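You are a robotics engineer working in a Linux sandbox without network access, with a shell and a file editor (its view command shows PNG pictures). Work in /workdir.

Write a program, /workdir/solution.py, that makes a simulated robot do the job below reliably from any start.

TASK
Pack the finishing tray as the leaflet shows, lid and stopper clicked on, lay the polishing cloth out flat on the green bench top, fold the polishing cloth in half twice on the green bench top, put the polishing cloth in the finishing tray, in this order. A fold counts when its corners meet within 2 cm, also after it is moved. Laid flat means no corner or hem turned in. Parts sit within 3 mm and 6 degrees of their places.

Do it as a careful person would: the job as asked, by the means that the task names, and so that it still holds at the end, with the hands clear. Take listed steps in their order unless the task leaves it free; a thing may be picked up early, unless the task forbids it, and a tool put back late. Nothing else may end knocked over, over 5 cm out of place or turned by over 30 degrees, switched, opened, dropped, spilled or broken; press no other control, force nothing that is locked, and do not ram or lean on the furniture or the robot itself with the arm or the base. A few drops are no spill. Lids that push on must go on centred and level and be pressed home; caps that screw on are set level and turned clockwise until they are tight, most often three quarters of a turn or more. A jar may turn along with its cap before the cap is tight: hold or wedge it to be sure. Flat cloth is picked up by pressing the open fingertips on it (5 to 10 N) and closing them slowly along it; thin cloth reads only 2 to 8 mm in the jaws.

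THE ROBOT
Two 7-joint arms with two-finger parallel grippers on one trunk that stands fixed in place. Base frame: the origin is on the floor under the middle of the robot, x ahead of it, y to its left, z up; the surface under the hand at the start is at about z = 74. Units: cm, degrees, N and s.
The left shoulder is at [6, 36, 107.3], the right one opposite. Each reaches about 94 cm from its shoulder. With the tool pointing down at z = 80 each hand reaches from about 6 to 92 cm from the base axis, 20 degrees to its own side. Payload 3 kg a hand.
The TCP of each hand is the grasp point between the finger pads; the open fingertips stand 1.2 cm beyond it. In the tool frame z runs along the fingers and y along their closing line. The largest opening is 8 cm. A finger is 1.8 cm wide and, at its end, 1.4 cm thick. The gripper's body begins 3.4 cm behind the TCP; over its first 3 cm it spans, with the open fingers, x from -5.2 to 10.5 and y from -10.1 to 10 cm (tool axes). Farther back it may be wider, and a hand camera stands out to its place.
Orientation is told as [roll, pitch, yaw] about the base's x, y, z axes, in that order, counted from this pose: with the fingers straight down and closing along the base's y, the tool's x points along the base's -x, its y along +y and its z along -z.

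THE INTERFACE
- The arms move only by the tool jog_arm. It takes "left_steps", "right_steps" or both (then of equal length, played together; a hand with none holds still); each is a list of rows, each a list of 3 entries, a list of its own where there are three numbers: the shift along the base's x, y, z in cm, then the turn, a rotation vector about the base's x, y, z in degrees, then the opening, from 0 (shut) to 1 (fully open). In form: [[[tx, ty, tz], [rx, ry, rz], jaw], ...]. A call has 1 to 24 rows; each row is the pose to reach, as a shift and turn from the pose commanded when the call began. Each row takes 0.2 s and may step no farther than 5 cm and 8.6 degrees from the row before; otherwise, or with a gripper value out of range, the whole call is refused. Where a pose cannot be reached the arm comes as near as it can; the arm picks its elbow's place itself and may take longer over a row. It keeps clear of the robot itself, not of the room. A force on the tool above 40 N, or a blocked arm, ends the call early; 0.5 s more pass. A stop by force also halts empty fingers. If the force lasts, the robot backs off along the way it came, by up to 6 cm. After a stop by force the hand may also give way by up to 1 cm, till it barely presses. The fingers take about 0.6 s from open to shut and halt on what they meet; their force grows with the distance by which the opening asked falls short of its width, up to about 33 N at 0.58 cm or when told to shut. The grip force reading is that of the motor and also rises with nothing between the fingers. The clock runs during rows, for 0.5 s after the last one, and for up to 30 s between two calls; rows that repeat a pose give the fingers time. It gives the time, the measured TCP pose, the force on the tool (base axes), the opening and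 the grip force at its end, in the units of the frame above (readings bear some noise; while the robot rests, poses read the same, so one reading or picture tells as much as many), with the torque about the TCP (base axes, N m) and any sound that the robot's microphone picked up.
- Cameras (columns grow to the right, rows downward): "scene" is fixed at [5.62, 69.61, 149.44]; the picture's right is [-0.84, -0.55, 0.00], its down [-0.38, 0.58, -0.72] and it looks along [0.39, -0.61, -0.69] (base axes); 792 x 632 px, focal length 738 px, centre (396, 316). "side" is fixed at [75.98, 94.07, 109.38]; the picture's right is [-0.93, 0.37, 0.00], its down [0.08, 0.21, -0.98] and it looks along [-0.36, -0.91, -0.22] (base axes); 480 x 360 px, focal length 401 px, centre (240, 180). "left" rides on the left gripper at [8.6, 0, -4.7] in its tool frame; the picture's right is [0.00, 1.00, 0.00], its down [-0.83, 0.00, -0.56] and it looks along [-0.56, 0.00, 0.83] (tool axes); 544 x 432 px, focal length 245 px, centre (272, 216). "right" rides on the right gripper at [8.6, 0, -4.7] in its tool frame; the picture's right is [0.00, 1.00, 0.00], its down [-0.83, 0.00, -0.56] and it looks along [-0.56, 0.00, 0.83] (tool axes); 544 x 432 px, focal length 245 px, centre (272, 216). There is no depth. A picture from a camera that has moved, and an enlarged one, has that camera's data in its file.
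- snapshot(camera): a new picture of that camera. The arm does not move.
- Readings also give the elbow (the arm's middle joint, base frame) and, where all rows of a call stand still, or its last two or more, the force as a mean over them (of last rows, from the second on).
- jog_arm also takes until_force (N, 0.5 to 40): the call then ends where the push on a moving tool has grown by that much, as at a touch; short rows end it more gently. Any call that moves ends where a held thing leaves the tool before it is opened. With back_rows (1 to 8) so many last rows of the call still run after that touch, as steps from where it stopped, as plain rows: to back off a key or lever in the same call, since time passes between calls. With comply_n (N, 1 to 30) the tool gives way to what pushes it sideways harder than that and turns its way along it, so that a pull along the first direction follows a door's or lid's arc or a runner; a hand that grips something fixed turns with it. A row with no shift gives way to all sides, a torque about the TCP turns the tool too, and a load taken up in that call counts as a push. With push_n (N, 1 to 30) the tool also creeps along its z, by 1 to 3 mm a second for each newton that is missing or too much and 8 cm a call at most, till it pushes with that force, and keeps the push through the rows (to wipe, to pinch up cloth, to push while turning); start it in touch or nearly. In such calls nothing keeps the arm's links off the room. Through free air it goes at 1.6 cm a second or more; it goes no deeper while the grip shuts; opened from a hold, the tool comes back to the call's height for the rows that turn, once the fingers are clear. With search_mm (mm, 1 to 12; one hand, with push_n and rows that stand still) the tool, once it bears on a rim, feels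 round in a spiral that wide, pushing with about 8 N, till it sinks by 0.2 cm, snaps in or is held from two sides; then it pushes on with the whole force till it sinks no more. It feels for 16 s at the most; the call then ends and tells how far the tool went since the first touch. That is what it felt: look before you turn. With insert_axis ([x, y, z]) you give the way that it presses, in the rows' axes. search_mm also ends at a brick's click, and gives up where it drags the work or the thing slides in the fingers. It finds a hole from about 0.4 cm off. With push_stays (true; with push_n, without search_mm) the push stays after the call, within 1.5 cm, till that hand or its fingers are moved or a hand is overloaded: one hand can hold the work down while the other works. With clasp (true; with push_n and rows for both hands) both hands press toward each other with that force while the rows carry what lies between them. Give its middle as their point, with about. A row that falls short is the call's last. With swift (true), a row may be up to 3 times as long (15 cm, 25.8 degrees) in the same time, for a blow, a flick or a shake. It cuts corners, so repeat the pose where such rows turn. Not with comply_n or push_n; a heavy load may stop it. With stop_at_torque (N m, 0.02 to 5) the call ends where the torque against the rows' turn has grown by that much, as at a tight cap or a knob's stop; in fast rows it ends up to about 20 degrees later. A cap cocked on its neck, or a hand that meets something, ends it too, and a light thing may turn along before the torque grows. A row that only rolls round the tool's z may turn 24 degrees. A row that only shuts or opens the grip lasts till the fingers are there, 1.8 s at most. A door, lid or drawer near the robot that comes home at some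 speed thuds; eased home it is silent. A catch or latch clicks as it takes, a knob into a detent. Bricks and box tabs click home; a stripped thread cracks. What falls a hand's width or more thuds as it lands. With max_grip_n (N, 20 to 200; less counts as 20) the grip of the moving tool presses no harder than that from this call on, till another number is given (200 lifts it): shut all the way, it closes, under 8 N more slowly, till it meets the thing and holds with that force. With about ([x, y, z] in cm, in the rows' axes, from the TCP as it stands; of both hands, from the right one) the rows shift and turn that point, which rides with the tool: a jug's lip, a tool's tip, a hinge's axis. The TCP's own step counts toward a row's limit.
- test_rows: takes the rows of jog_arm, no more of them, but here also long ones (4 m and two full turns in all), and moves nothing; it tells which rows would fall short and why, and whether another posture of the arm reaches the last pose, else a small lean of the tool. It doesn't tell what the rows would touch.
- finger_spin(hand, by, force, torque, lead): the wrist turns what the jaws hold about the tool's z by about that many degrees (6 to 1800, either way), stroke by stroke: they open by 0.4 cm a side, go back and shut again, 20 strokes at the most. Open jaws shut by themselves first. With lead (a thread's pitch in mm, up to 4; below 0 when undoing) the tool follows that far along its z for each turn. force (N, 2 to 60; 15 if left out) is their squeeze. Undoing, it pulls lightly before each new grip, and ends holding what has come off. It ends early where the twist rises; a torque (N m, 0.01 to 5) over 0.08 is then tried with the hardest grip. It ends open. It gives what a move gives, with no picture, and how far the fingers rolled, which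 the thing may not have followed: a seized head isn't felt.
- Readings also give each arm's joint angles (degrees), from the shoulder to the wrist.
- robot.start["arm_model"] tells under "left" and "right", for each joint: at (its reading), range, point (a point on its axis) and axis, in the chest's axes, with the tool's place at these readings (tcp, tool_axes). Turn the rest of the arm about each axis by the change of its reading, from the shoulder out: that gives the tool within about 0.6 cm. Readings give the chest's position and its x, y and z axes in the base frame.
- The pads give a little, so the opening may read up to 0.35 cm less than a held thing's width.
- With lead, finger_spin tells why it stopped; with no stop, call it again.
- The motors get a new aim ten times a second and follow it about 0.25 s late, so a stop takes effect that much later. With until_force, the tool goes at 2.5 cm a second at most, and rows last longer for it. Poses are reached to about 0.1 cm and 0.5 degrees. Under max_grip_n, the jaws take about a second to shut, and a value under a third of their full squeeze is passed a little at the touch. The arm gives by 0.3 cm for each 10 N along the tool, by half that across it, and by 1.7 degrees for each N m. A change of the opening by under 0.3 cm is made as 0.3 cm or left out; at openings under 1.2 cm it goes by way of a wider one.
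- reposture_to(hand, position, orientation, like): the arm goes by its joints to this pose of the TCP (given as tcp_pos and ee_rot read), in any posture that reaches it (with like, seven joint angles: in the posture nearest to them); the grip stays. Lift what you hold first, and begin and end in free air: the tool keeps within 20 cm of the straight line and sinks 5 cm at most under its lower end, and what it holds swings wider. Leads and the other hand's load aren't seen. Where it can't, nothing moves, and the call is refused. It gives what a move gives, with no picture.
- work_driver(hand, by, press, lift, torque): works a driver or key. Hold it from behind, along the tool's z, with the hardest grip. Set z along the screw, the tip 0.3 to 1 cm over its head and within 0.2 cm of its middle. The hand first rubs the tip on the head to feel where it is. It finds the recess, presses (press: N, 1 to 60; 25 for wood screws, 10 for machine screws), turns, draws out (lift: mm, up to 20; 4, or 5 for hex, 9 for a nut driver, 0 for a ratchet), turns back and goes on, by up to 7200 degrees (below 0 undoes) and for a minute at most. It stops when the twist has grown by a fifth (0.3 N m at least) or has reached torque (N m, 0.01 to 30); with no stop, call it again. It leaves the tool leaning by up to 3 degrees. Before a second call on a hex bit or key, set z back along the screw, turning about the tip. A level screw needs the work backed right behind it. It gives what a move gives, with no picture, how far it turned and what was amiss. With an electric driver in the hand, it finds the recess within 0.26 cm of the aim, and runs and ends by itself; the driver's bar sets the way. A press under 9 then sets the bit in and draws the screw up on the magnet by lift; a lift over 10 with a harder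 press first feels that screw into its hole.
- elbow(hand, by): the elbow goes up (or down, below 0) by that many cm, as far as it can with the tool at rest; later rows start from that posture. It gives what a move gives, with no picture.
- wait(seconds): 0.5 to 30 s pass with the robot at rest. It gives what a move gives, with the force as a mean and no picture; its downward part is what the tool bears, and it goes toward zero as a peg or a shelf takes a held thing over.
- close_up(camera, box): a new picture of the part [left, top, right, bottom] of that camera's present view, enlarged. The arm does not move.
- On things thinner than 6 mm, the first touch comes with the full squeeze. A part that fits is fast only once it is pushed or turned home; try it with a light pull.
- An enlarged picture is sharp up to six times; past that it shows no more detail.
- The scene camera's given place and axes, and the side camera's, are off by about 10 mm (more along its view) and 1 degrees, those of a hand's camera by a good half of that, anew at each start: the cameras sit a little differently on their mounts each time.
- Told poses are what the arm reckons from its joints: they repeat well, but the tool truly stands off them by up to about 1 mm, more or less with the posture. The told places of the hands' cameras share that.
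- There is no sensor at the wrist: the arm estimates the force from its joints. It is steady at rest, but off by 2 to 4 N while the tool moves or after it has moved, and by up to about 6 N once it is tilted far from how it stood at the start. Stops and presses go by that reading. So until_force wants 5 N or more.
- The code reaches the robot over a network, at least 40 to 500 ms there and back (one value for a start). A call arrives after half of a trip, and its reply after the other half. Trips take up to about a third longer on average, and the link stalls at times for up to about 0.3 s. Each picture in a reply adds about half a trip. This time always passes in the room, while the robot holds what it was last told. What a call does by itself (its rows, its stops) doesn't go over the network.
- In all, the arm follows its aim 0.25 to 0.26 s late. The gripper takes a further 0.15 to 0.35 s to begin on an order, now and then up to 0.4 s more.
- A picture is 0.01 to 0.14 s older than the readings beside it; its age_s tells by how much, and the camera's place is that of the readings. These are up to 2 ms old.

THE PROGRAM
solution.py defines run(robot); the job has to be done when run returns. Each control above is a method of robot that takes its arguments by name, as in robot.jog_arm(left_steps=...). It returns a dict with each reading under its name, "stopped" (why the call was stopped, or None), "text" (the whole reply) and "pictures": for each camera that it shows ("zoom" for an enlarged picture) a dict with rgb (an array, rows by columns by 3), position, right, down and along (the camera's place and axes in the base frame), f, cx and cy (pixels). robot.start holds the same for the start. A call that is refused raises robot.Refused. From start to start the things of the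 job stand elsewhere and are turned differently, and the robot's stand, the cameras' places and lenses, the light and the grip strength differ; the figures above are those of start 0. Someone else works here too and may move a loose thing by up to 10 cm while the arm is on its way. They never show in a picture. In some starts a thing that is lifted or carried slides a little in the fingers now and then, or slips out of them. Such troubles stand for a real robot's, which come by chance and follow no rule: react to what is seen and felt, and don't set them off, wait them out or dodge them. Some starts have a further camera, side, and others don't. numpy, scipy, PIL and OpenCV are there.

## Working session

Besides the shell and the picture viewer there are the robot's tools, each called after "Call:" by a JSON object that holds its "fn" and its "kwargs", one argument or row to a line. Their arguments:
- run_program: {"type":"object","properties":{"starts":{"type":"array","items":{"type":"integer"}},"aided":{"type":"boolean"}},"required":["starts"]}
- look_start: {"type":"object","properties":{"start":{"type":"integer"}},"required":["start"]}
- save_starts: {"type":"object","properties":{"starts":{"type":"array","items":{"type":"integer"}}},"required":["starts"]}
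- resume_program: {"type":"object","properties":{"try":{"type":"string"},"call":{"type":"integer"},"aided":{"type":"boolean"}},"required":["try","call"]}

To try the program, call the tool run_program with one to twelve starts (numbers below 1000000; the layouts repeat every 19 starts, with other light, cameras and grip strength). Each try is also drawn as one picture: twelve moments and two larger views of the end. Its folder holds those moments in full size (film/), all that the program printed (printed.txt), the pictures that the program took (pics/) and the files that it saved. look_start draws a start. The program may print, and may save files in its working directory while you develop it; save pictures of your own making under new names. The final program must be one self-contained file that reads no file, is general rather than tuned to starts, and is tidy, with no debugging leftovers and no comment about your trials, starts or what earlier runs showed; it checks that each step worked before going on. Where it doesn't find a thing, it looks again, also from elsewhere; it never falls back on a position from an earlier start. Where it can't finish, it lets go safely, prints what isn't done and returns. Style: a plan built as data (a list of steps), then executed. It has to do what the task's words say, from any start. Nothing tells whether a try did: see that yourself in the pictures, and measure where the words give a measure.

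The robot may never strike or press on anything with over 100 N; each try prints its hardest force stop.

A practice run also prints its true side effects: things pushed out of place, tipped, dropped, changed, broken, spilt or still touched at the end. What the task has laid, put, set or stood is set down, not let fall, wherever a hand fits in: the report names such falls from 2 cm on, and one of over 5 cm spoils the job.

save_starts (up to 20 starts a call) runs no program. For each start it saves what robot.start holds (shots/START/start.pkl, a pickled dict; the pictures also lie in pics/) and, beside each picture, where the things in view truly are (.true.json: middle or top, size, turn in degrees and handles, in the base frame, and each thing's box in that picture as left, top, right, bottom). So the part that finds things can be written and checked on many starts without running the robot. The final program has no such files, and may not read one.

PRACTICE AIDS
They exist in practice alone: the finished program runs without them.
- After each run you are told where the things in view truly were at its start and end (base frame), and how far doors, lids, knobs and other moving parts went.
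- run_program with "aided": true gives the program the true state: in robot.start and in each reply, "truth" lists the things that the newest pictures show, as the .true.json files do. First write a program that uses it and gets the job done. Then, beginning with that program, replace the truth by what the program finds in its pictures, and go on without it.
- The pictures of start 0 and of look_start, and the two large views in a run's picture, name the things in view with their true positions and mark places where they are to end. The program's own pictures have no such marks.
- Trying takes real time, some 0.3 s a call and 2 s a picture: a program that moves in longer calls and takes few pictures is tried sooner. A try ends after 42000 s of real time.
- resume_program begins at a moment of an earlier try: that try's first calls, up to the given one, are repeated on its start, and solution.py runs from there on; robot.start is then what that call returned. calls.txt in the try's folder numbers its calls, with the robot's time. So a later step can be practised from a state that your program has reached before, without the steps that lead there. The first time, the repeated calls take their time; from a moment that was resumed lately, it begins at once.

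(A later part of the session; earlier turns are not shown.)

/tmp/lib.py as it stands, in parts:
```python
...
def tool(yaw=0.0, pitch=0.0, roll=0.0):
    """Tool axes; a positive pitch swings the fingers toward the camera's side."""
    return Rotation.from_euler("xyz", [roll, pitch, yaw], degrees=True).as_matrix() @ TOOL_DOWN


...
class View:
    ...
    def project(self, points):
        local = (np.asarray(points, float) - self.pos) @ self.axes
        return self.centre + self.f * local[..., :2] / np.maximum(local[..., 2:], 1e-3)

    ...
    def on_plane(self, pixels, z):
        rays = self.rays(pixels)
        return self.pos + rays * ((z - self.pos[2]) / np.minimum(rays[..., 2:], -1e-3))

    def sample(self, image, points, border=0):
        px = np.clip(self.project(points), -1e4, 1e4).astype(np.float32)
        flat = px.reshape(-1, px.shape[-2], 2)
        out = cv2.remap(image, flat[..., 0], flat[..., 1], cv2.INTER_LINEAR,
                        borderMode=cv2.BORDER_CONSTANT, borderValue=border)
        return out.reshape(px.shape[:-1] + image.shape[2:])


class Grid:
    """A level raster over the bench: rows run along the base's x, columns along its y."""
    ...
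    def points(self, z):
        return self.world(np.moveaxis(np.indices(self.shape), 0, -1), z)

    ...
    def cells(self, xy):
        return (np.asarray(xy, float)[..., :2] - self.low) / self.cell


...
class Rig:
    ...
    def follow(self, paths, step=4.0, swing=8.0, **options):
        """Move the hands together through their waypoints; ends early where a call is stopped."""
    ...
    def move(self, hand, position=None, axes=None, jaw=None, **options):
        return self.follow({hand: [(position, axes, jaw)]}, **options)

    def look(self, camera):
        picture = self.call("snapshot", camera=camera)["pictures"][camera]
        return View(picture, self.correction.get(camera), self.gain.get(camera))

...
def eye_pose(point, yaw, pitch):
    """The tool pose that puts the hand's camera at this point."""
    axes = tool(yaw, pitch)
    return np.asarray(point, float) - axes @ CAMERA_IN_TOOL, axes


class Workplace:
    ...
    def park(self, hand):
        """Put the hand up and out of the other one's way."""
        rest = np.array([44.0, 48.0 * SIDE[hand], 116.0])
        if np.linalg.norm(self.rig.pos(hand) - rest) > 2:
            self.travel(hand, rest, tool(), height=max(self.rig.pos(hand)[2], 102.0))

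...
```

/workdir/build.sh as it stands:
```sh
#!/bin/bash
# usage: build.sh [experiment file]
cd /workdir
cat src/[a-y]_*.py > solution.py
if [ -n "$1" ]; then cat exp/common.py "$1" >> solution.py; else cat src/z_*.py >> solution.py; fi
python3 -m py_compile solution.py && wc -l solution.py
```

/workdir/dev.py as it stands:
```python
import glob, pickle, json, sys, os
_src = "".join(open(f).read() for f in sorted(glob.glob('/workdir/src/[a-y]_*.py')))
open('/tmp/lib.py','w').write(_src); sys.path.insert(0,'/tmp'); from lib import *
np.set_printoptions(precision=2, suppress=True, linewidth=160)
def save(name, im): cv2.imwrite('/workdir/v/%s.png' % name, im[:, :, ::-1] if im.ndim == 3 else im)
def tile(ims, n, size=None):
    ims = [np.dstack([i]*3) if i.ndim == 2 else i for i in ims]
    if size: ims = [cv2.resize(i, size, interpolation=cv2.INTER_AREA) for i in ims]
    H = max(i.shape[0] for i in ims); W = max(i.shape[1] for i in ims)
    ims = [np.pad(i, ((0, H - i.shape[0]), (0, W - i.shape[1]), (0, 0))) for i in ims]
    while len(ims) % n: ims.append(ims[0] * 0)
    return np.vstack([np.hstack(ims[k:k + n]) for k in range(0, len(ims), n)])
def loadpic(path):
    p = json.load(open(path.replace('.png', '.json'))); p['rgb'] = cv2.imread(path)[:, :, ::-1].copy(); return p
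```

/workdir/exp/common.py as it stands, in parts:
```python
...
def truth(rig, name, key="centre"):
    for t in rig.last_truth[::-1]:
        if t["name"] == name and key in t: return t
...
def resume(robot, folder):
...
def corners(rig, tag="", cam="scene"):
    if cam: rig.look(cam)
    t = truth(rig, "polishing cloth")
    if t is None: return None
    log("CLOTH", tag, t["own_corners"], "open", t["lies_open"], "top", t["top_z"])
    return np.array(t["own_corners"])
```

View /workdir/v/a.png

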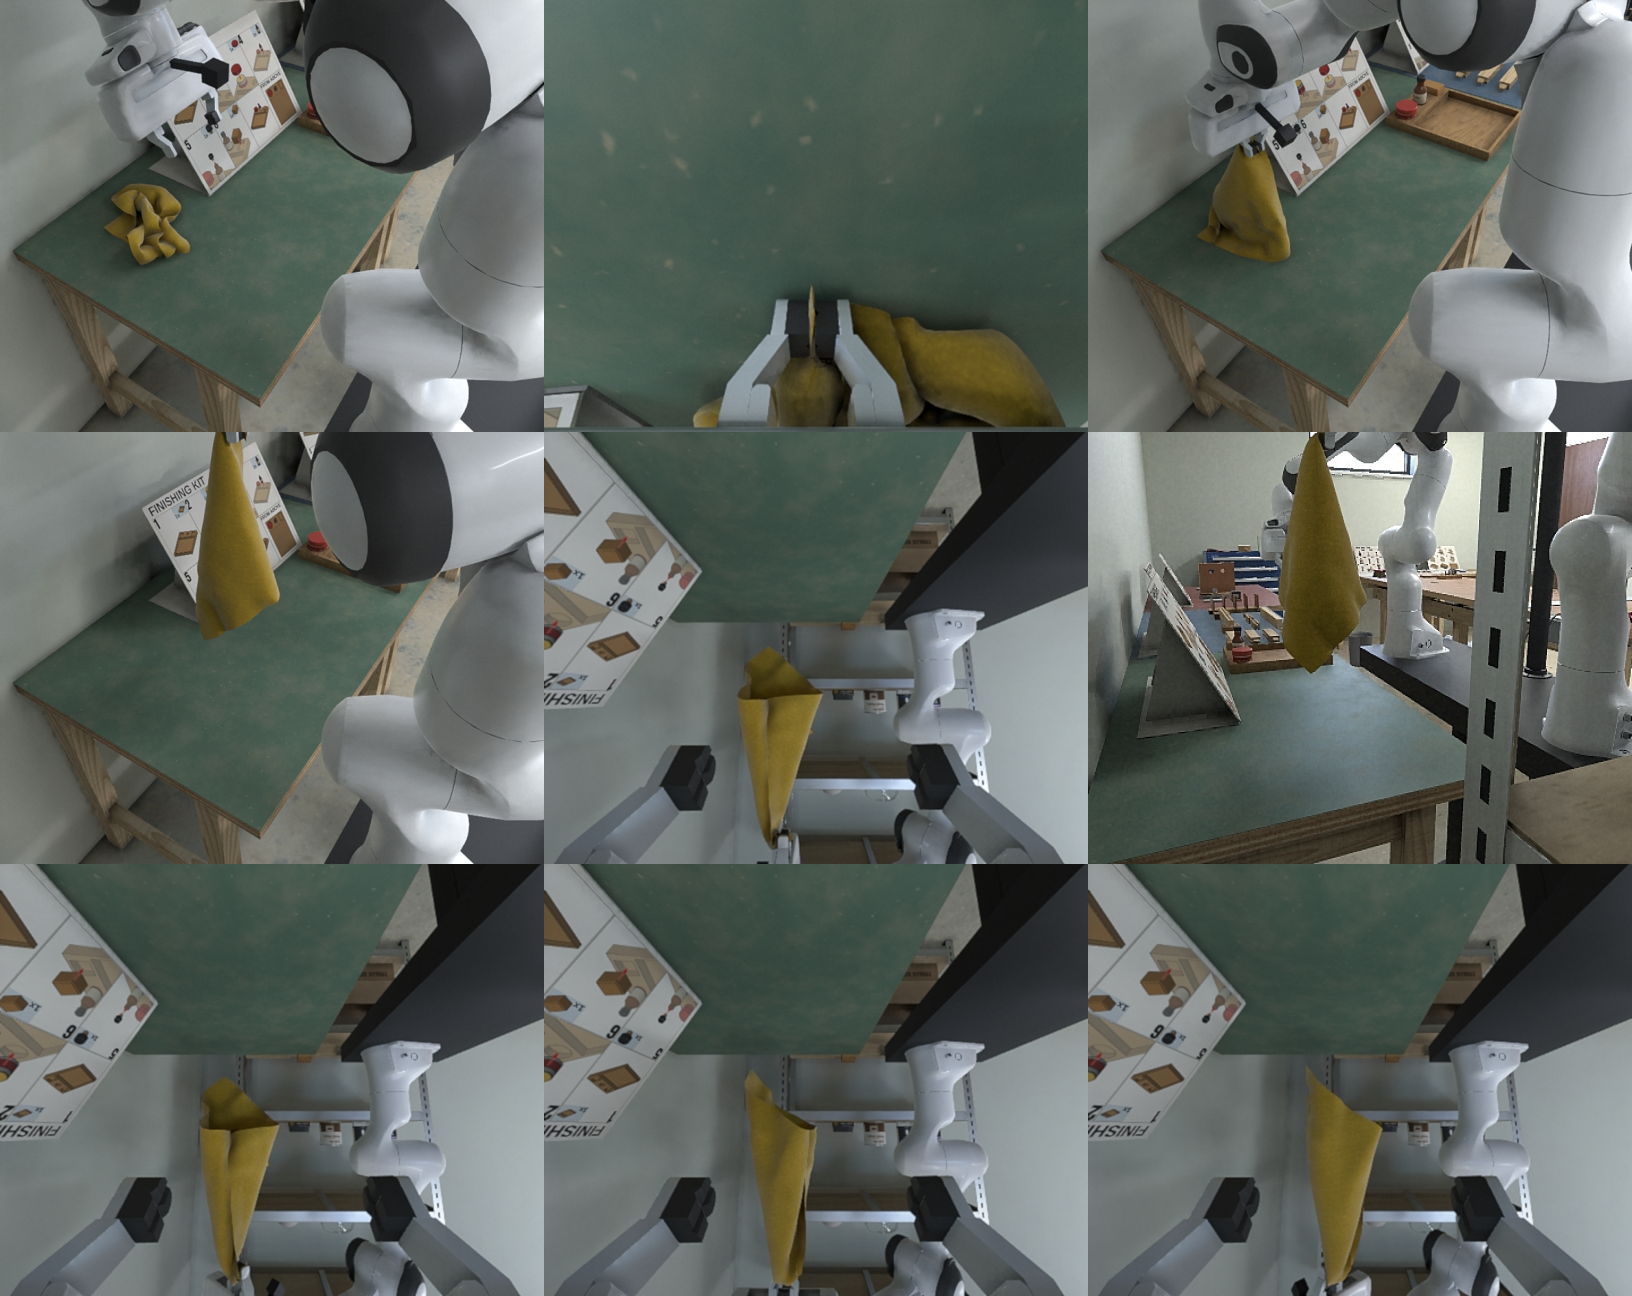

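```bash
cd /workdir; cat >> exp/common.py <<'EOF'
def shot(rig, view, tag, low=(20, -35), high=(85, 45)):
    g = Grid(low, high, 0.125); im = view.sample(view.rgb, g.points(74.2)).copy()
    t = truth(rig, "polishing cloth")
    if t:
        for k, p in enumerate(t["own_corners"]):
            q = g.cells(view.on_plane(view.project(p), 74.2)).astype(int)
            cv2.circle(im, (int(q[1]), int(q[0])), 4, (255, 0, 0), 1); cv2.putText(im, str(k), (int(q[1]) + 5, int(q[0])), 0, 0.5, (255, 0, 0), 1)
        tag += " %.2f" % t["lies_open"]
    cv2.putText(im, tag, (5, 18), 0, 0.6, (255, 255, 255), 2)
    rig.shots = getattr(rig, "shots", 0) + 1
    cv2.imwrite("shot_%02d.png" % rig.shots, im[:, :, ::-1])
EOF
cat > sheet.py <<'EOF'
from dev import *
n=int(sys.argv[1]); w=int(sys.argv[2])
fs=[f for a in sys.argv[3:] for f in sorted(glob.glob(a if '.png' in a else f'runs/{a}/shot_*.png'))]
ims=[cv2.imread(f)[:,:,::-1] for f in fs]
save('a',tile([cv2.resize(i,(w,int(w*i.shape[0]/i.shape[1])),interpolation=cv2.INTER_AREA) for i in ims],n))
EOF
cat > exp/c2.py <<'EOF'
def run(robot):
    rig, site = resume(robot, "006_start0")
    site.park("right")
    for yaw in (-135, -90, -45, 0, 45):
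        rig.follow({"left": [(np.array([45, -8, 118.]), tool(yaw), None)], "right": [(np.array([44, -40, 116.]), tool(0), None)]}, step=2.5)
        rig.follow({"left": [(np.array([45, -8, 113.]), None, None), (np.array([45, 28, 78.]), None, None), (np.array([45, 33, 78.]), None, None)]}, step=2.5)
        rig.move("right", *eye_pose([42, 2, 114], 30, 28))
        v = rig.look("right"); corners(rig, cam=None); shot(rig, v, "yaw %d" % yaw)
        rig.follow({"left": [(np.array([45, 20, 100.]), None, None)], "right": [(np.array([44, -40, 116.]), tool(0), None)]}, step=3.5)
EOF
./build.sh exp/c2.py
```

```text
1024 solution.py
```

Call:
{"fn": "resume_program", "kwargs": {
  "try": "007_start0",
  "call": 174,
  "aided": true
}}

```text
start 0: the program ran to its end; ended at 402 s after 32 calls; force stops 0; side effects: polishing cloth is still touched; picture: runs/008_start0/film.png
truly, at the start (base frame, cm): wax tin middle [37.1, 35.8, 76.0], turned -122.0 degrees; teak oil bottle middle [62.5, 32.5, 78.1], turned 125.0 degrees; cork rubbing block middle [49.5, 9.6, 75.8], turned -16.0 degrees; wax tin lid middle [39.0, 20.8, 74.6], turned 173.0 degrees; bottle stopper middle [46.8, 15.8, 75.2], turned 102.0 degrees; polishing cloth middle [69.9, 19.3, 75.8], its own corners [[64.9, 27.5, 74.2], [57.7, 20.6, 74.1], [79.7, 15.6, 74.1], [72.0, 25.3, 74.1]], 27% lying open; green bench top top [58.5, -10.0, 74.0], turned -90.0 degrees; finishing tray top [43.5, -43.0, 74.6], turned -90.0 degrees; leaflet middle [74.0, -16.7, 87.3], turned -91.0 degrees; finishing tray middle [47.0, -43.0, 75.4], turned -90.0 degrees
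truly, at the end (base frame, cm): wax tin middle [58.2, -36.0, 77.2], turned -143.0 degrees; teak oil bottle middle [58.2, -43.7, 79.3], turned 150.0 degrees; cork rubbing block middle [58.0, -51.2, 77.0], turned 88.0 degrees; wax tin lid middle [58.2, -36.0, 79.1], turned 152.0 degrees; bottle stopper middle [58.2, -43.7, 83.5], turned -1.0 degrees; polishing cloth middle [46.0, 17.6, 83.2], its own corners [[50.0, 18.8, 74.3], [44.1, 19.1, 98.6], [49.6, 18.0, 74.6], [38.7, 6.3, 77.1]], 20% lying open; green bench top top [58.5, -10.0, 74.0], turned -90.0 degrees; finishing tray top [43.5, -43.1, 74.6], turned -91.0 degrees; finishing tray middle [47.0, -43.2, 75.4], turned -91.0 degrees
```

```bash
cd /workdir; ls runs | tail -1; grep CLOTH runs/008*/log.txt; tail -1 runs/008*/log.txt;  python3 sheet.py 3 560 '008*'
```

```text
008_start0
CLOTH  [[42.2, 14.9, 76.1], [46.2, 34.2, 76.8], [43.5, 10.5, 74.1], [55.4, -1.5, 74.3]] open 0.36 top 80.0
CLOTH  [[44.5, 6.8, 77.1], [45.0, 34.6, 76.7], [39.5, 7.5, 75.3], [47.5, 1.1, 74.1]] open 0.32 top 80.0
CLOTH  [[48.4, 7.1, 75.8], [43.9, 34.0, 76.7], [43.6, 5.1, 74.7], [44.4, 3.3, 74.1]] open 0.31 top 79.4
CLOTH  [[53.5, 9.5, 74.1], [43.6, 33.1, 76.7], [48.5, 8.7, 75.4], [38.8, 4.4, 74.1]] open 0.38 top 79.4
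CLOTH  [[50.3, 12.9, 74.2], [44.1, 32.1, 76.6], [49.7, 13.0, 76.2], [39.3, 3.9, 77.1]] open 0.33 top 79.3
#32  t=402 (16s) l [44.99, 20.0, 100.0] [-0.1, -0.3, 45.2] w0.20 F[-0.1, 0.4, -0.4] r [43.92, -39.88, 116.01] [0.1, 0.0, -0.1] w8.00 F[-0.1, -0.2, -0.4]  
```

View /workdir/v/a.png

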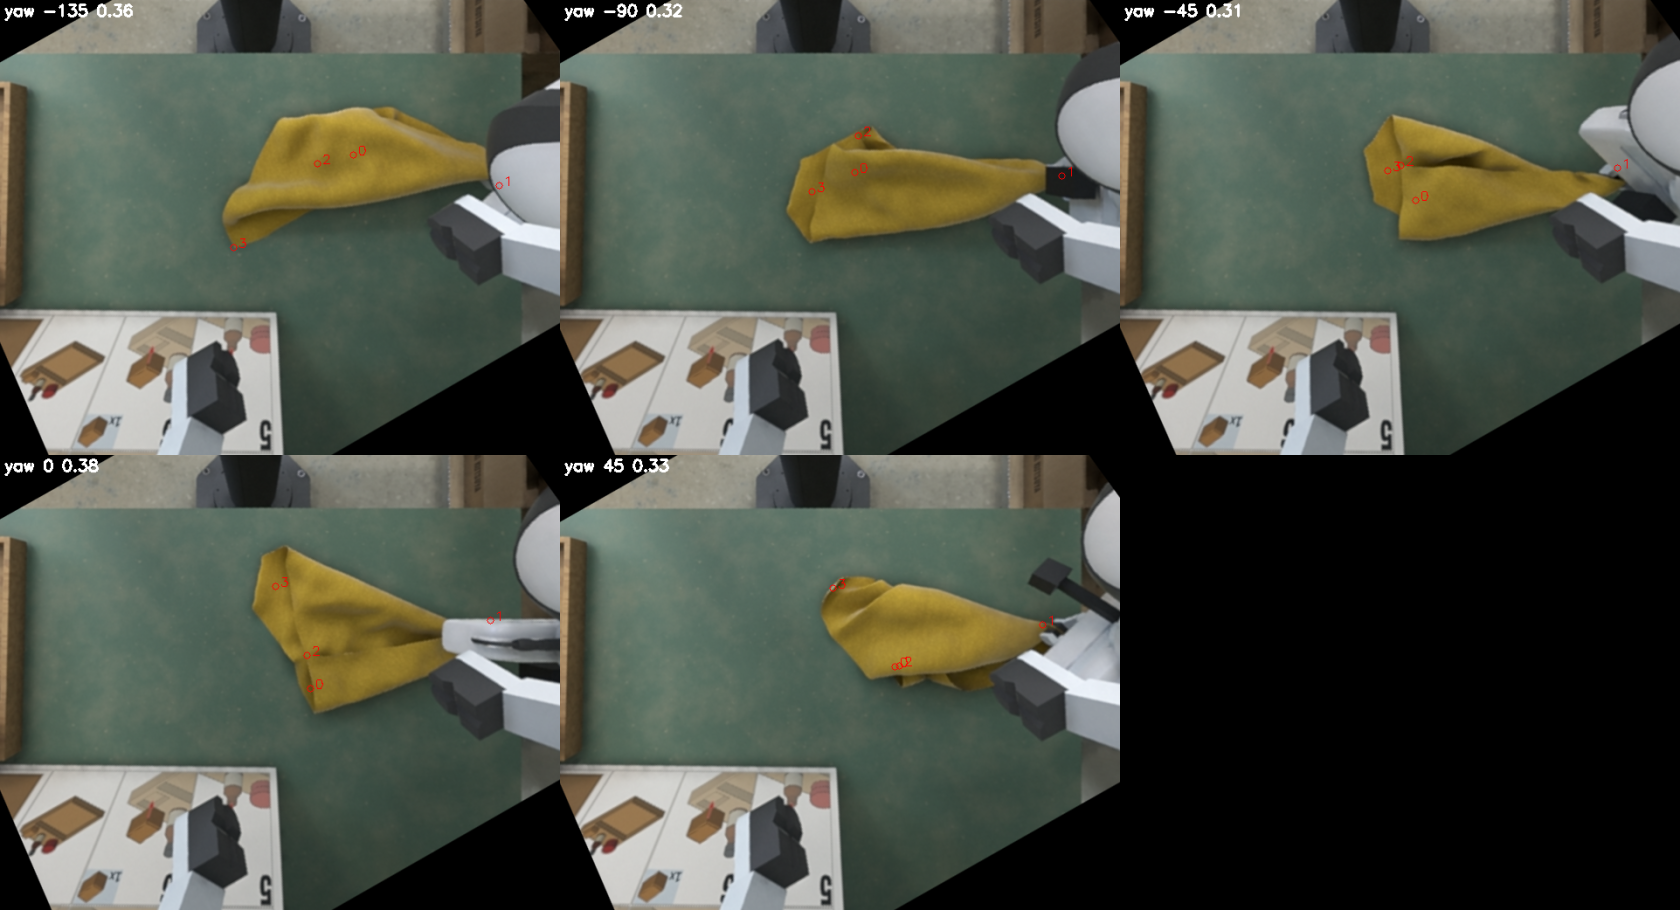

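```bash
cd /workdir && ls && wc -l src/* exp/* && cat build.sh && cat src/a_head.py src/b_rig.py
```

```text
__pycache__
build.sh
dev.py
exp
pics
runs
sheet.py
shots
solution.py
src
start0
t1.py
t2.py
t3.py
t4.py
t5.py
v
   54 src/a_head.py
  142 src/b_rig.py
  101 src/c_see.py
  210 src/d_parts.py
  202 src/e_bench.py
  245 src/f_pack.py
   16 exp/c1.py
    9 exp/c2.py
   61 exp/common.py
   32 exp/e1.py
   15 exp/e2.py
 1087 total
#!/bin/bash
# usage: build.sh [experiment file]
cd /workdir
cat src/[a-y]_*.py > solution.py
if [ -n "$1" ]; then cat exp/common.py "$1" >> solution.py; else cat src/z_*.py >> solution.py; fi
python3 -m py_compile solution.py && wc -l solution.py
from dataclasses import dataclass

import numpy as np
import cv2
from scipy import ndimage, optimize
from scipy.spatial.transform import Rotation, Slerp

HANDS = ("left", "right")
BENCH_Z = 74.0
BENCH_TINT = np.array([0.82, 1.0, 0.87])
TIP = 1.2
FULL_OPEN = 8.0
TOOL_DOWN = np.diag([-1.0, 1.0, -1.0])
CAMERA_IN_TOOL = np.array([8.6, 0.0, -4.7])
CAMERA_AXES = np.array([[0.0, -0.827, -0.562], [1.0, 0.0, 0.0], [0.0, -0.562, 0.827]])
UP = np.array([0.0, 0.0, 1.0])


class Trouble(Exception):
    """A step could not be carried out."""


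class Slipped(Trouble):
    """What the hand held has left the fingers."""


def unit(v):
    v = np.asarray(v, float)
    return v / max(np.linalg.norm(v), 1e-9)


def at(xy, z):
    return np.array([xy[0], xy[1], z], float)


def heading(deg):
    return np.array([np.cos(np.radians(deg)), np.sin(np.radians(deg))])


def bearing(v):
    return np.degrees(np.arctan2(v[1], v[0]))


def wrap(deg, period=360.0):
    return (deg + period / 2) % period - period / 2


def turn(axis, deg):
    return Rotation.from_rotvec(unit(axis) * np.radians(deg)).as_matrix()


def tool(yaw=0.0, pitch=0.0, roll=0.0):
    """Tool axes; a positive pitch swings the fingers toward the camera's side."""
    return Rotation.from_euler("xyz", [roll, pitch, yaw], degrees=True).as_matrix() @ TOOL_DOWN


# ---------------------------------------------------------------- cameras

class View:
    """A picture together with the place and axes of the camera that took it."""

    def __init__(self, picture, correction=None, gain=None):
        self.rgb = np.clip(picture["rgb"] * (1.0 if gain is None else gain), 0, 255).astype(np.uint8)
        self.f = float(picture["f"])
        self.centre = np.array([picture["cx"], picture["cy"]], float) - 0.5
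        self.told_pos = np.array(picture["position"], float)
        told = np.column_stack([picture["right"], picture["down"], picture["along"]])
        self.told_axes = Rotation.from_matrix(told).as_matrix()
        self.correct(np.zeros(6) if correction is None else correction)

    def correct(self, correction):
        self.pos = self.told_pos + self.told_axes @ correction[:3]
        self.axes = self.told_axes @ Rotation.from_rotvec(np.radians(correction[3:6])).as_matrix()

    def project(self, points):
        local = (np.asarray(points, float) - self.pos) @ self.axes
        return self.centre + self.f * local[..., :2] / np.maximum(local[..., 2:], 1e-3)

    def rays(self, pixels):
        flat = (np.asarray(pixels, float) - self.centre) / self.f
        return np.concatenate([flat, np.ones(flat.shape[:-1] + (1,))], -1) @ self.axes.T

    def on_plane(self, pixels, z):
        rays = self.rays(pixels)
        return self.pos + rays * ((z - self.pos[2]) / np.minimum(rays[..., 2:], -1e-3))

    def sample(self, image, points, border=0):
        px = np.clip(self.project(points), -1e4, 1e4).astype(np.float32)
        flat = px.reshape(-1, px.shape[-2], 2)
        out = cv2.remap(image, flat[..., 0], flat[..., 1], cv2.INTER_LINEAR,
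                        borderMode=cv2.BORDER_CONSTANT, borderValue=border)
        return out.reshape(px.shape[:-1] + image.shape[2:])


class Grid:
    """A level raster over the bench: rows run along the base's x, columns along its y."""

    def __init__(self, low, high, cell):
        self.low, self.cell = np.array(low, float), cell
        self.shape = tuple(np.ceil((np.array(high) - self.low) / cell).astype(int) + 1)

    def points(self, z):
        return self.world(np.moveaxis(np.indices(self.shape), 0, -1), z)

    def world(self, cells, z=None):
        xy = self.low + self.cell * np.asarray(cells, float)
        return xy if z is None else np.concatenate([xy, np.full(xy.shape[:-1] + (1,), z)], -1)

    def cells(self, xy):
        return (np.asarray(xy, float)[..., :2] - self.low) / self.cell


# ---------------------------------------------------------------- arms

class Rig:
    """The two arms and their cameras, driven by poses in the base frame."""

    def __init__(self, robot):
        self.robot = robot
        self.state = dict(robot.start)
        self.jaw = {h: min(1.0, self.width(h) / FULL_OPEN) for h in HANDS}
        pictures = robot.start["pictures"] or {h: robot.snapshot(camera=h)["pictures"][h] for h in HANDS}
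        self.robot_lens = {h: {"f": pictures[h]["f"], "centre": np.array([pictures[h]["cx"], pictures[h]["cy"]])}
                           for h in HANDS}
        self.correction = {}
        self.gain = {}

    def call(self, name, **arguments):
        reply = getattr(self.robot, name)(**arguments)
        if "left_tcp_pos" in reply:
            self.state = reply
        return reply

    def pos(self, hand):
        return np.array(self.state[hand + "_tcp_pos"], float)

    def axes(self, hand):
        roll, pitch, yaw = self.state[hand + "_ee_rot"]
        return tool(yaw, pitch, roll)

    def width(self, hand):
        return self.state[hand + "_grip_width"]

    def force(self, hand):
        return np.array(self.state[hand + "_wrist_force"], float)

    def rows(self, paths, step, swing):
        """Rows for {hand: [(position, axes, opening), ...]}; None keeps a part of the pose."""
        now = {h: (self.pos(h), self.axes(h), self.jaw[h]) for h in paths}
        origin = dict(now)
        rows = {h: [] for h in paths}
        for leg in zip(*paths.values()):
            goal = {h: tuple(old if new is None else new for old, new in zip(now[h], pose))
                    for h, pose in zip(paths, leg)}
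            spin = {h: Rotation.from_matrix(goal[h][1] @ now[h][1].T).as_rotvec() for h in paths}
            count = max(max(np.linalg.norm(goal[h][0] - now[h][0]) / step,
                            np.degrees(np.linalg.norm(spin[h])) / swing) for h in paths)
            count = max(1, int(np.ceil(count - 1e-6)))
            for h in paths:
                for share in np.arange(1, count + 1) / count:
                    rows[h].append((now[h][0] + share * (goal[h][0] - now[h][0]),
                                    Rotation.from_rotvec(share * spin[h]).as_matrix() @ now[h][1],
                                    now[h][2] + share * (goal[h][2] - now[h][2])))
            now = goal
        return origin, rows

    def follow(self, paths, step=4.0, swing=8.0, **options):
        """Move the hands together through their waypoints; ends early where a call is stopped."""
        origin, rows = self.rows(paths, step, swing)
        total = len(next(iter(rows.values())))
        size = int(np.ceil(total / np.ceil(total / 21)))
        for first in range(0, total, size):
            steps = {}
            for h in paths:
                chunk = rows[h][first:first + size]
                steps[h + "_steps"] = [
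                    [(p - origin[h][0]).tolist(),
                     Rotation.from_matrix(axes @ origin[h][1].T).as_rotvec(degrees=True).tolist(),
                     float(np.clip(jaw, 0, 1))] for p, axes, jaw in chunk]
                origin[h] = chunk[-1]
                self.jaw[h] = chunk[-1][2]
            reply = self.call("jog_arm", **steps, **options)
            if reply["stopped"]:
                break
        return reply

    def move(self, hand, position=None, axes=None, jaw=None, **options):
        return self.follow({hand: [(position, axes, jaw)]}, **options)

    def look(self, camera):
        picture = self.call("snapshot", camera=camera)["pictures"][camera]
        return View(picture, self.correction.get(camera), self.gain.get(camera))

    def zoom(self, camera, box):
        picture = self.call("close_up", camera=camera, box=[int(round(b)) for b in box])["pictures"]["zoom"]
        return View(picture, self.correction.get(camera), self.gain.get(camera))
```

```bash
cd /workdir && cat src/c_see.py src/d_parts.py
```

```text
# ---------------------------------------------------------------- colours and calibration

def hsv(rgb, blur=0.8):
    """Hue in degrees, saturation and value from 0 to 1."""
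    smooth = cv2.GaussianBlur(rgb.astype(np.float32) / 255, (0, 0), blur)
    return np.moveaxis(cv2.cvtColor(smooth, cv2.COLOR_RGB2HSV), -1, 0)


def is_bench(rgb):
    hue, sat, val = hsv(rgb, 2.0)
    return (hue > 75) & (hue < 190) & (sat > 0.1) & (val > 0.08)


def white_balance(views):
    """Channel gains that give the bench top its own green."""
    seen = np.median(np.concatenate([v.rgb[is_bench(v.rgb)] for v in views]), 0)
    return BENCH_TINT * seen[1] / seen


def colours(view):
    """Masks of the colours that the things of the job have."""
    hue, sat, val = hsv(view.rgb)
    green = (hue > 85) & (hue < 185) & (sat > 0.11) & (val > 0.05)
    level = np.median(val[green]) if green.any() else 0.3
    hue = wrap(hue)
    return {
        "green": green,
        "yellow": (hue > 39) & (hue < 66) & (sat > 0.4),
        "red": (hue > -20) & (hue < 11) & (sat > 0.42),
        "brown": (hue > 8) & (hue < 27) & (sat > 0.45) & (val < 1.5 * level),
        "tan": (hue > 22) & (hue < 41) & (sat > 0.33) & (sat < 0.72),
        "black": ~green & (sat < 0.33) & (val < 0.85 * level),
        "white": ~green & (sat < 0.22) & (val > 0.95 * level),
    }


def bench_texture(view, grid):
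    """The bench's speckle as seen from straight above, and where it is in view."""
    points = grid.points(BENCH_Z)
    seen = cv2.erode(is_bench(view.rgb).astype(np.uint8), np.ones((5, 5), np.uint8))
    seen = view.sample(seen, points) > 0
    grey = np.log(view.sample(view.rgb[..., :2].astype(np.float32).mean(-1), points) + 8)
    weight = seen.astype(np.float32)
    coarse = cv2.GaussianBlur(grey * weight, (0, 0), 8) / (cv2.GaussianBlur(weight, (0, 0), 8) + 1e-4)
    return cv2.GaussianBlur((grey - coarse) * weight, (0, 0), 1.2), seen


def peak(score):
    """The best place in a score image, to a fraction of a cell."""
    r, c = np.unravel_index(np.argmax(score), score.shape)
    if not (0 < r < score.shape[0] - 1 and 0 < c < score.shape[1] - 1):
        return None
    lines = (score[r - 1:r + 2, c], score[r, c - 1:c + 2])
    return np.array([r, c]) + [0.5 * (a - z) / min(a - 2 * m + z, -1e-9) for a, m, z in lines]


def speckle_matches(views, grid, reach, half=24):
    """Pixel pairs (view, pixel, view, pixel) that show the same spot of the bench."""
    maps = [bench_texture(v, grid) for v in views]
    whole = [cv2.erode(seen.astype(np.uint8), np.ones((2 * half + 1,) * 2, np.uint8)) > 0 for _, seen in maps]
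    wide = half + int(reach / grid.cell)
    matches = []
    for i in range(len(views)):
        for j in range(i):
            for r in range(wide, grid.shape[0] - wide, 28):
                for c in range(wide, grid.shape[1] - wide, 28):
                    if not (whole[i][r, c] and whole[j][r, c]):
                        continue
                    score = cv2.matchTemplate(maps[j][0][r - wide:r + wide + 1, c - wide:c + wide + 1],
                                              maps[i][0][r - half:r + half + 1, c - half:c + half + 1],
                                              cv2.TM_CCOEFF_NORMED)
                    best = peak(score) if score.max() > 0.45 else None
                    if best is not None:
                        spots = grid.world([[r, c], np.array([r, c]) + best - (wide - half)], BENCH_Z)
                        matches.append((i, views[i].project(spots[0]), j, views[j].project(spots[1])))
    return matches


def fit_mount(views, centre):
    """The camera's offset on its mount that makes the views agree, the misfit and the match count."""
    grid = Grid(np.array(centre[:2]) - 20, np.array(centre[:2]) + 20, 0.1)
    correction = np.zeros(6)
    for reach, tolerance in ((3.5, 0.3), (1.0, 0.06), (0.5, 0.04)):
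        matches = speckle_matches(views, grid, reach)
        if len(matches) < 20:
            return correction, np.inf, len(matches)
        first, a, second, b = (np.array(column) for column in zip(*matches))

        def misfit(trial):
            gaps = np.zeros((len(matches), 2))
            for k, view in enumerate(views):
                view.correct(trial)
                gaps[first == k] += view.on_plane(a[first == k], BENCH_Z)[:, :2]
                gaps[second == k] -= view.on_plane(b[second == k], BENCH_Z)[:, :2]
            return np.concatenate([gaps.ravel(), 0.05 * trial])

        correction = optimize.least_squares(misfit, correction, loss="cauchy", f_scale=tolerance).x
        error = np.median(np.abs(misfit(correction)))
    return correction, error, len(matches)


# ---------------------------------------------------------------- the kit's parts

def ring(radius, z, centre=(0.0, 0.0)):
    angles = np.linspace(0, 2 * np.pi, 48, endpoint=False)
    return np.column_stack([centre[0] + radius * np.cos(angles), centre[1] + radius * np.sin(angles),
                            np.full(48, float(z))])


def frame(length, width, z, centre=(0.0, 0.0)):
    return np.array([[centre[0] + a * length / 2, centre[1] + b * width / 2, z]
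                     for a, b in ((1, 1), (-1, 1), (-1, -1), (1, -1))], float)


def solid(*loops):
    return np.concatenate(loops)


@dataclass(frozen=True)
class Part:
    """Heights count from the part's foot. Each outline is a point set whose hull shows as an edge."""
    name: str
    height: float
    radius: float
    grip_width: float
    grip_height: float
    outlines: tuple
    patches: tuple
    round: bool = True


TIN = Part("wax tin", 4.0, 2.6, 5.2, 3.9, (ring(2.42, 4.0), solid(ring(2.6, 0), ring(2.6, 4.0))),
           ((("yellow",), 4.0, 0.0, 2.1, 1.0), (("yellow",), 4.0, 2.9, 3.6, -1.0)))
LID = Part("wax tin lid", 1.3, 2.9, 5.8, 1.45, (solid(ring(2.9, 0), ring(2.9, 1.2)),),
           ((("red",), 1.0, 0.0, 2.6, 1.0), (("red",), 1.0, 3.9, 4.6, -1.0)))
BOTTLE = Part("teak oil bottle", 8.2, 1.85, 3.7, 5.4,
              (ring(0.65, 8.2), ring(1.0, 8.2), solid(ring(1.85, 0), ring(1.85, 5.4))),
              ((("brown",), 6.0, 0.0, 1.2, 0.6), (("brown", "white"), 1.0, 0.0, 1.5, 0.2),
               (("brown", "black"), 7.9, 0.0, 0.8, 0.2), (("brown",), 6.0, 3.4, 4.2, -1.0)))
STOPPER = Part("bottle stopper", 2.4, 1.2, 2.4, 2.3, (solid(ring(1.2, 1.2), ring(1.2, 2.3)),),
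               ((("black",), 2.0, 0.0, 1.0, 1.0), (("black",), 2.0, 2.0, 2.8, -1.5)))
BLOCK = Part("cork rubbing block", 3.6, 3.4, 5.6, 3.75,
             (solid(frame(4.0, 5.6, 0), frame(4.0, 5.6, 3.6)),),
             ((("tan",), 3.4, 0.0, 1.9, 0.5), (("tan",), 0.2, 0.0, 1.9, 0.5), (("tan",), 1.8, 4.8, 5.6, -1.0)),
             round=False)
PARTS = (TIN, LID, BOTTLE, STOPPER, BLOCK)

TRAY_SIZE = (30.0, 23.0)
TRAY_HEIGHT = 2.8
BAY_FLOOR = 0.6
POCKET_FLOOR = 1.2
CLOTH_BAY = (-3.5, 0.0)
POCKETS = {TIN.name: (11.1, 7.6), BOTTLE.name: (11.1, -0.2), BLOCK.name: (11.1, -7.6)}
TRAY_OUTLINES = (frame(*TRAY_SIZE, TRAY_HEIGHT), frame(21.4, 21.4, TRAY_HEIGHT, CLOTH_BAY),
                 ring(2.72, TRAY_HEIGHT, POCKETS[TIN.name]), ring(1.97, TRAY_HEIGHT, POCKETS[BOTTLE.name]),
                 frame(5.8, 4.2, TRAY_HEIGHT, POCKETS[BLOCK.name]))


@dataclass
class Place:
    """Where a thing stands: the middle of its foot and its turn."""
    foot: np.ndarray
    yaw: float = 0.0
    score: float = 0.0

    def point(self, xy, z=0.0):
        return self.foot + turn(UP, self.yaw) @ at(xy, z)


class Edges:
    """Scores how well outlines fall on the edges of a picture."""

    def __init__(self, view, blur):
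        self.view = view
        smooth = np.log(cv2.GaussianBlur(view.rgb.astype(np.float32), (0, 0), blur) + 20)
        self.slopes = [cv2.Sobel(smooth, cv2.CV_32F, *order, scale=blur / 8) for order in ((1, 0), (0, 1))]

    def trace(self, outlines, foot, axes, spacing=0.25):
        """Points along the outlines, and the picture's normals at them."""
        points, normals = [], []
        for outline in outlines:
            world = foot + outline @ axes.T
            hull = world[cv2.convexHull(self.view.project(world).astype(np.float32), returnPoints=False).ravel()]
            hull = np.vstack([hull, hull[:1]])
            run = np.r_[0, np.cumsum(np.linalg.norm(np.diff(hull, axis=0), axis=1))]
            stops = np.arange(spacing / 2, run[-1], spacing)
            along = np.column_stack([np.interp(stops, run, hull[:, k]) for k in range(3)])
            pixels = self.view.project(along)
            tangent = np.roll(pixels, -1, 0) - np.roll(pixels, 1, 0)
            points.append(along)
            normals.append(tangent[:, ::-1] * [1, -1] / (np.linalg.norm(tangent, axis=1, keepdims=True) + 1e-9))
        return np.concatenate(points), np.concatenate(normals)

    def score(self, points, normals):
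        gx, gy = (self.view.sample(slope, points) for slope in self.slopes)
        across = gx * normals[:, :1] + gy * normals[:, 1:]
        return np.sqrt(np.linalg.norm(across, axis=-1)).mean(-1)


def fit_outlines(view, outlines, foot, axes, reach, spin=0.0, free=np.eye(3)[:2]):
    """Shift (along the free directions) and spin (about the thing's z) the outlines onto their edges."""
    per_cm = view.f / max((foot - view.pos) @ view.axes[:, 2], 1.0)
    size = max(np.linalg.norm(outline[:, :2], axis=1).max() for outline in outlines)
    cell, turned = reach / 7, 0.0
    while True:
        edges = Edges(view, max(0.9, 0.6 * cell * per_cm))
        steps = np.stack(np.meshgrid(*[np.arange(-7, 8) * cell] * 2), -1).reshape(-1, 2) @ free
        notch = np.degrees(1.5 * cell / size)
        best = (-1.0,)
        for angle in np.arange(-np.ceil(spin / notch), np.ceil(spin / notch) + 1) * notch:
            points, normals = edges.trace(outlines, foot, axes @ turn(UP, turned + angle))
            scores = edges.score(points + steps[:, None], normals)
            best = max(best, (scores.max(), angle, int(scores.argmax())))
        foot, turned = foot + steps[best[2]], turned + best[1]
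        if cell < 0.02:
            return foot, turned, best[0]
        cell, spin = cell / 3.5, min(spin, 1.5 * notch)


def refine(view, outlines, guess, reach, spin=0.0):
    foot, turned, score = fit_outlines(view, outlines, guess.foot, turn(UP, guess.yaw), reach, spin)
    return Place(foot, guess.yaw + turned, score)


def clear_of_fingers(view):
    """The part of a hand camera's picture that the fingers cannot cover."""
    rows = (np.arange(view.rgb.shape[0]) - view.centre[1]) / view.f
    return np.repeat((rows < 0.27)[:, None], view.rgb.shape[1], 1)


def likeness(part, views, grid, base=BENCH_Z):
    """For each cell, how much the views look as if the part stood there (about 0 to 1)."""
    total, count = np.zeros(grid.shape), np.zeros(grid.shape)
    for view in views:
        masks, score = colours(view), np.zeros(grid.shape)
        seen = np.ones(grid.shape, bool)
        for names, z, inner, outer, weight in part.patches:
            span = np.arange(-np.ceil(outer / grid.cell), np.ceil(outer / grid.cell) + 1) * grid.cell
            radius = np.hypot(*np.meshgrid(span, span))
            kernel = ((radius >= inner) & (radius <= outer)).astype(np.float32)
            points = grid.points(base + z)
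            layer = view.sample(np.any([masks[n] for n in names], 0).astype(np.float32), points)
            score += weight * cv2.filter2D(layer, -1, kernel / kernel.sum())
            if weight > 0:
                visible = view.sample(clear_of_fingers(view).astype(np.float32), points)
                seen &= cv2.filter2D(visible, -1, kernel / kernel.sum()) > 0.95
        total += score * seen
        count += seen
    return total / np.maximum(count, 1)


def spot(part, views, grid, allowed, base=BENCH_Z):
    """The part's rough place among the allowed cells, or None."""
    score = ndimage.gaussian_filter(likeness(part, views, grid, base), 0.25 / grid.cell) * allowed
    cell = np.unravel_index(np.argmax(score), score.shape)
    return Place(grid.world(cell, base), 0.0, score[cell]) if score[cell] > 0.5 else None


def largest(mask):
    labels, count = ndimage.label(mask)
    return labels == 1 + np.argmax(np.bincount(labels.ravel())[1:]) if count else mask


def vote(views, grid, name, z):
    """The share of the views that see this colour at each cell."""
    points = grid.points(z)
    seen = [view.sample(clear_of_fingers(view).astype(np.float32), points) for view in views]
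    hits = [view.sample(colours(view)[name].astype(np.float32), points) for view in views]
    return sum(h * s for h, s in zip(hits, seen)) / np.maximum(sum(seen), 0.5)


def find_tray(views, grid):
    wood = vote(views, grid, "tan", BENCH_Z + TRAY_HEIGHT) > 0.4
    disc = np.ones((int(6 / grid.cell),) * 2, bool)
    wood = ndimage.binary_fill_holes(ndimage.binary_closing(wood, np.ones((3, 3))))
    labels, count = ndimage.label(ndimage.binary_opening(wood, disc))
    best = None
    for label in range(1, count + 1):
        centre, size, angle = cv2.minAreaRect(grid.world(np.argwhere(labels == label)).astype(np.float32))
        if np.abs(np.sort(size)[::-1] - TRAY_SIZE).max() > 4.5:
            continue
        yaw = wrap(angle + (90 if size[1] > size[0] else 0), 180)
        for view in views:
            for flip in (0, 180):
                place = refine(view, TRAY_OUTLINES, Place(at(centre, BENCH_Z), yaw + flip), 2.0, 3.0)
                best = place if best is None or place.score > best.score else best
    return best


def find_bench(views, grid):
    """The lowest and highest x and y of the green top."""
    green = ndimage.binary_opening(vote(views, grid, "green", BENCH_Z) > 0.3, np.ones((5, 5)))
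    cells = grid.world(np.argwhere(largest(green)))
    return np.percentile(cells, 0.1, 0), np.percentile(cells, 99.9, 0)


def find_leaflet(views, grid, bench):
    """The two ends of the line on which the leaflet's face stands on the bench."""
    xy = grid.points(BENCH_Z)[..., :2]
    on_bench = np.all((xy > bench[0] + 3) & (xy < bench[1] - 2), -1)
    paper = largest(ndimage.binary_opening((vote(views, grid, "white", BENCH_Z) > 0.5) & on_bench))
    columns = np.flatnonzero(paper.any(0))
    if len(columns) * grid.cell < 20:
        return None
    front = grid.world(np.column_stack([paper.argmax(0)[columns], columns]))
    line = optimize.least_squares(lambda p: np.polyval(p, front[:, 1]) - front[:, 0],
                                  [0.0, np.median(front[:, 0])], loss="cauchy", f_scale=0.3).x
    ys = front[np.abs(np.polyval(line, front[:, 1]) - front[:, 0]) < 1.0, 1]
    return np.array([[np.polyval(line, y), y] for y in (ys.min(), ys.max())])
```

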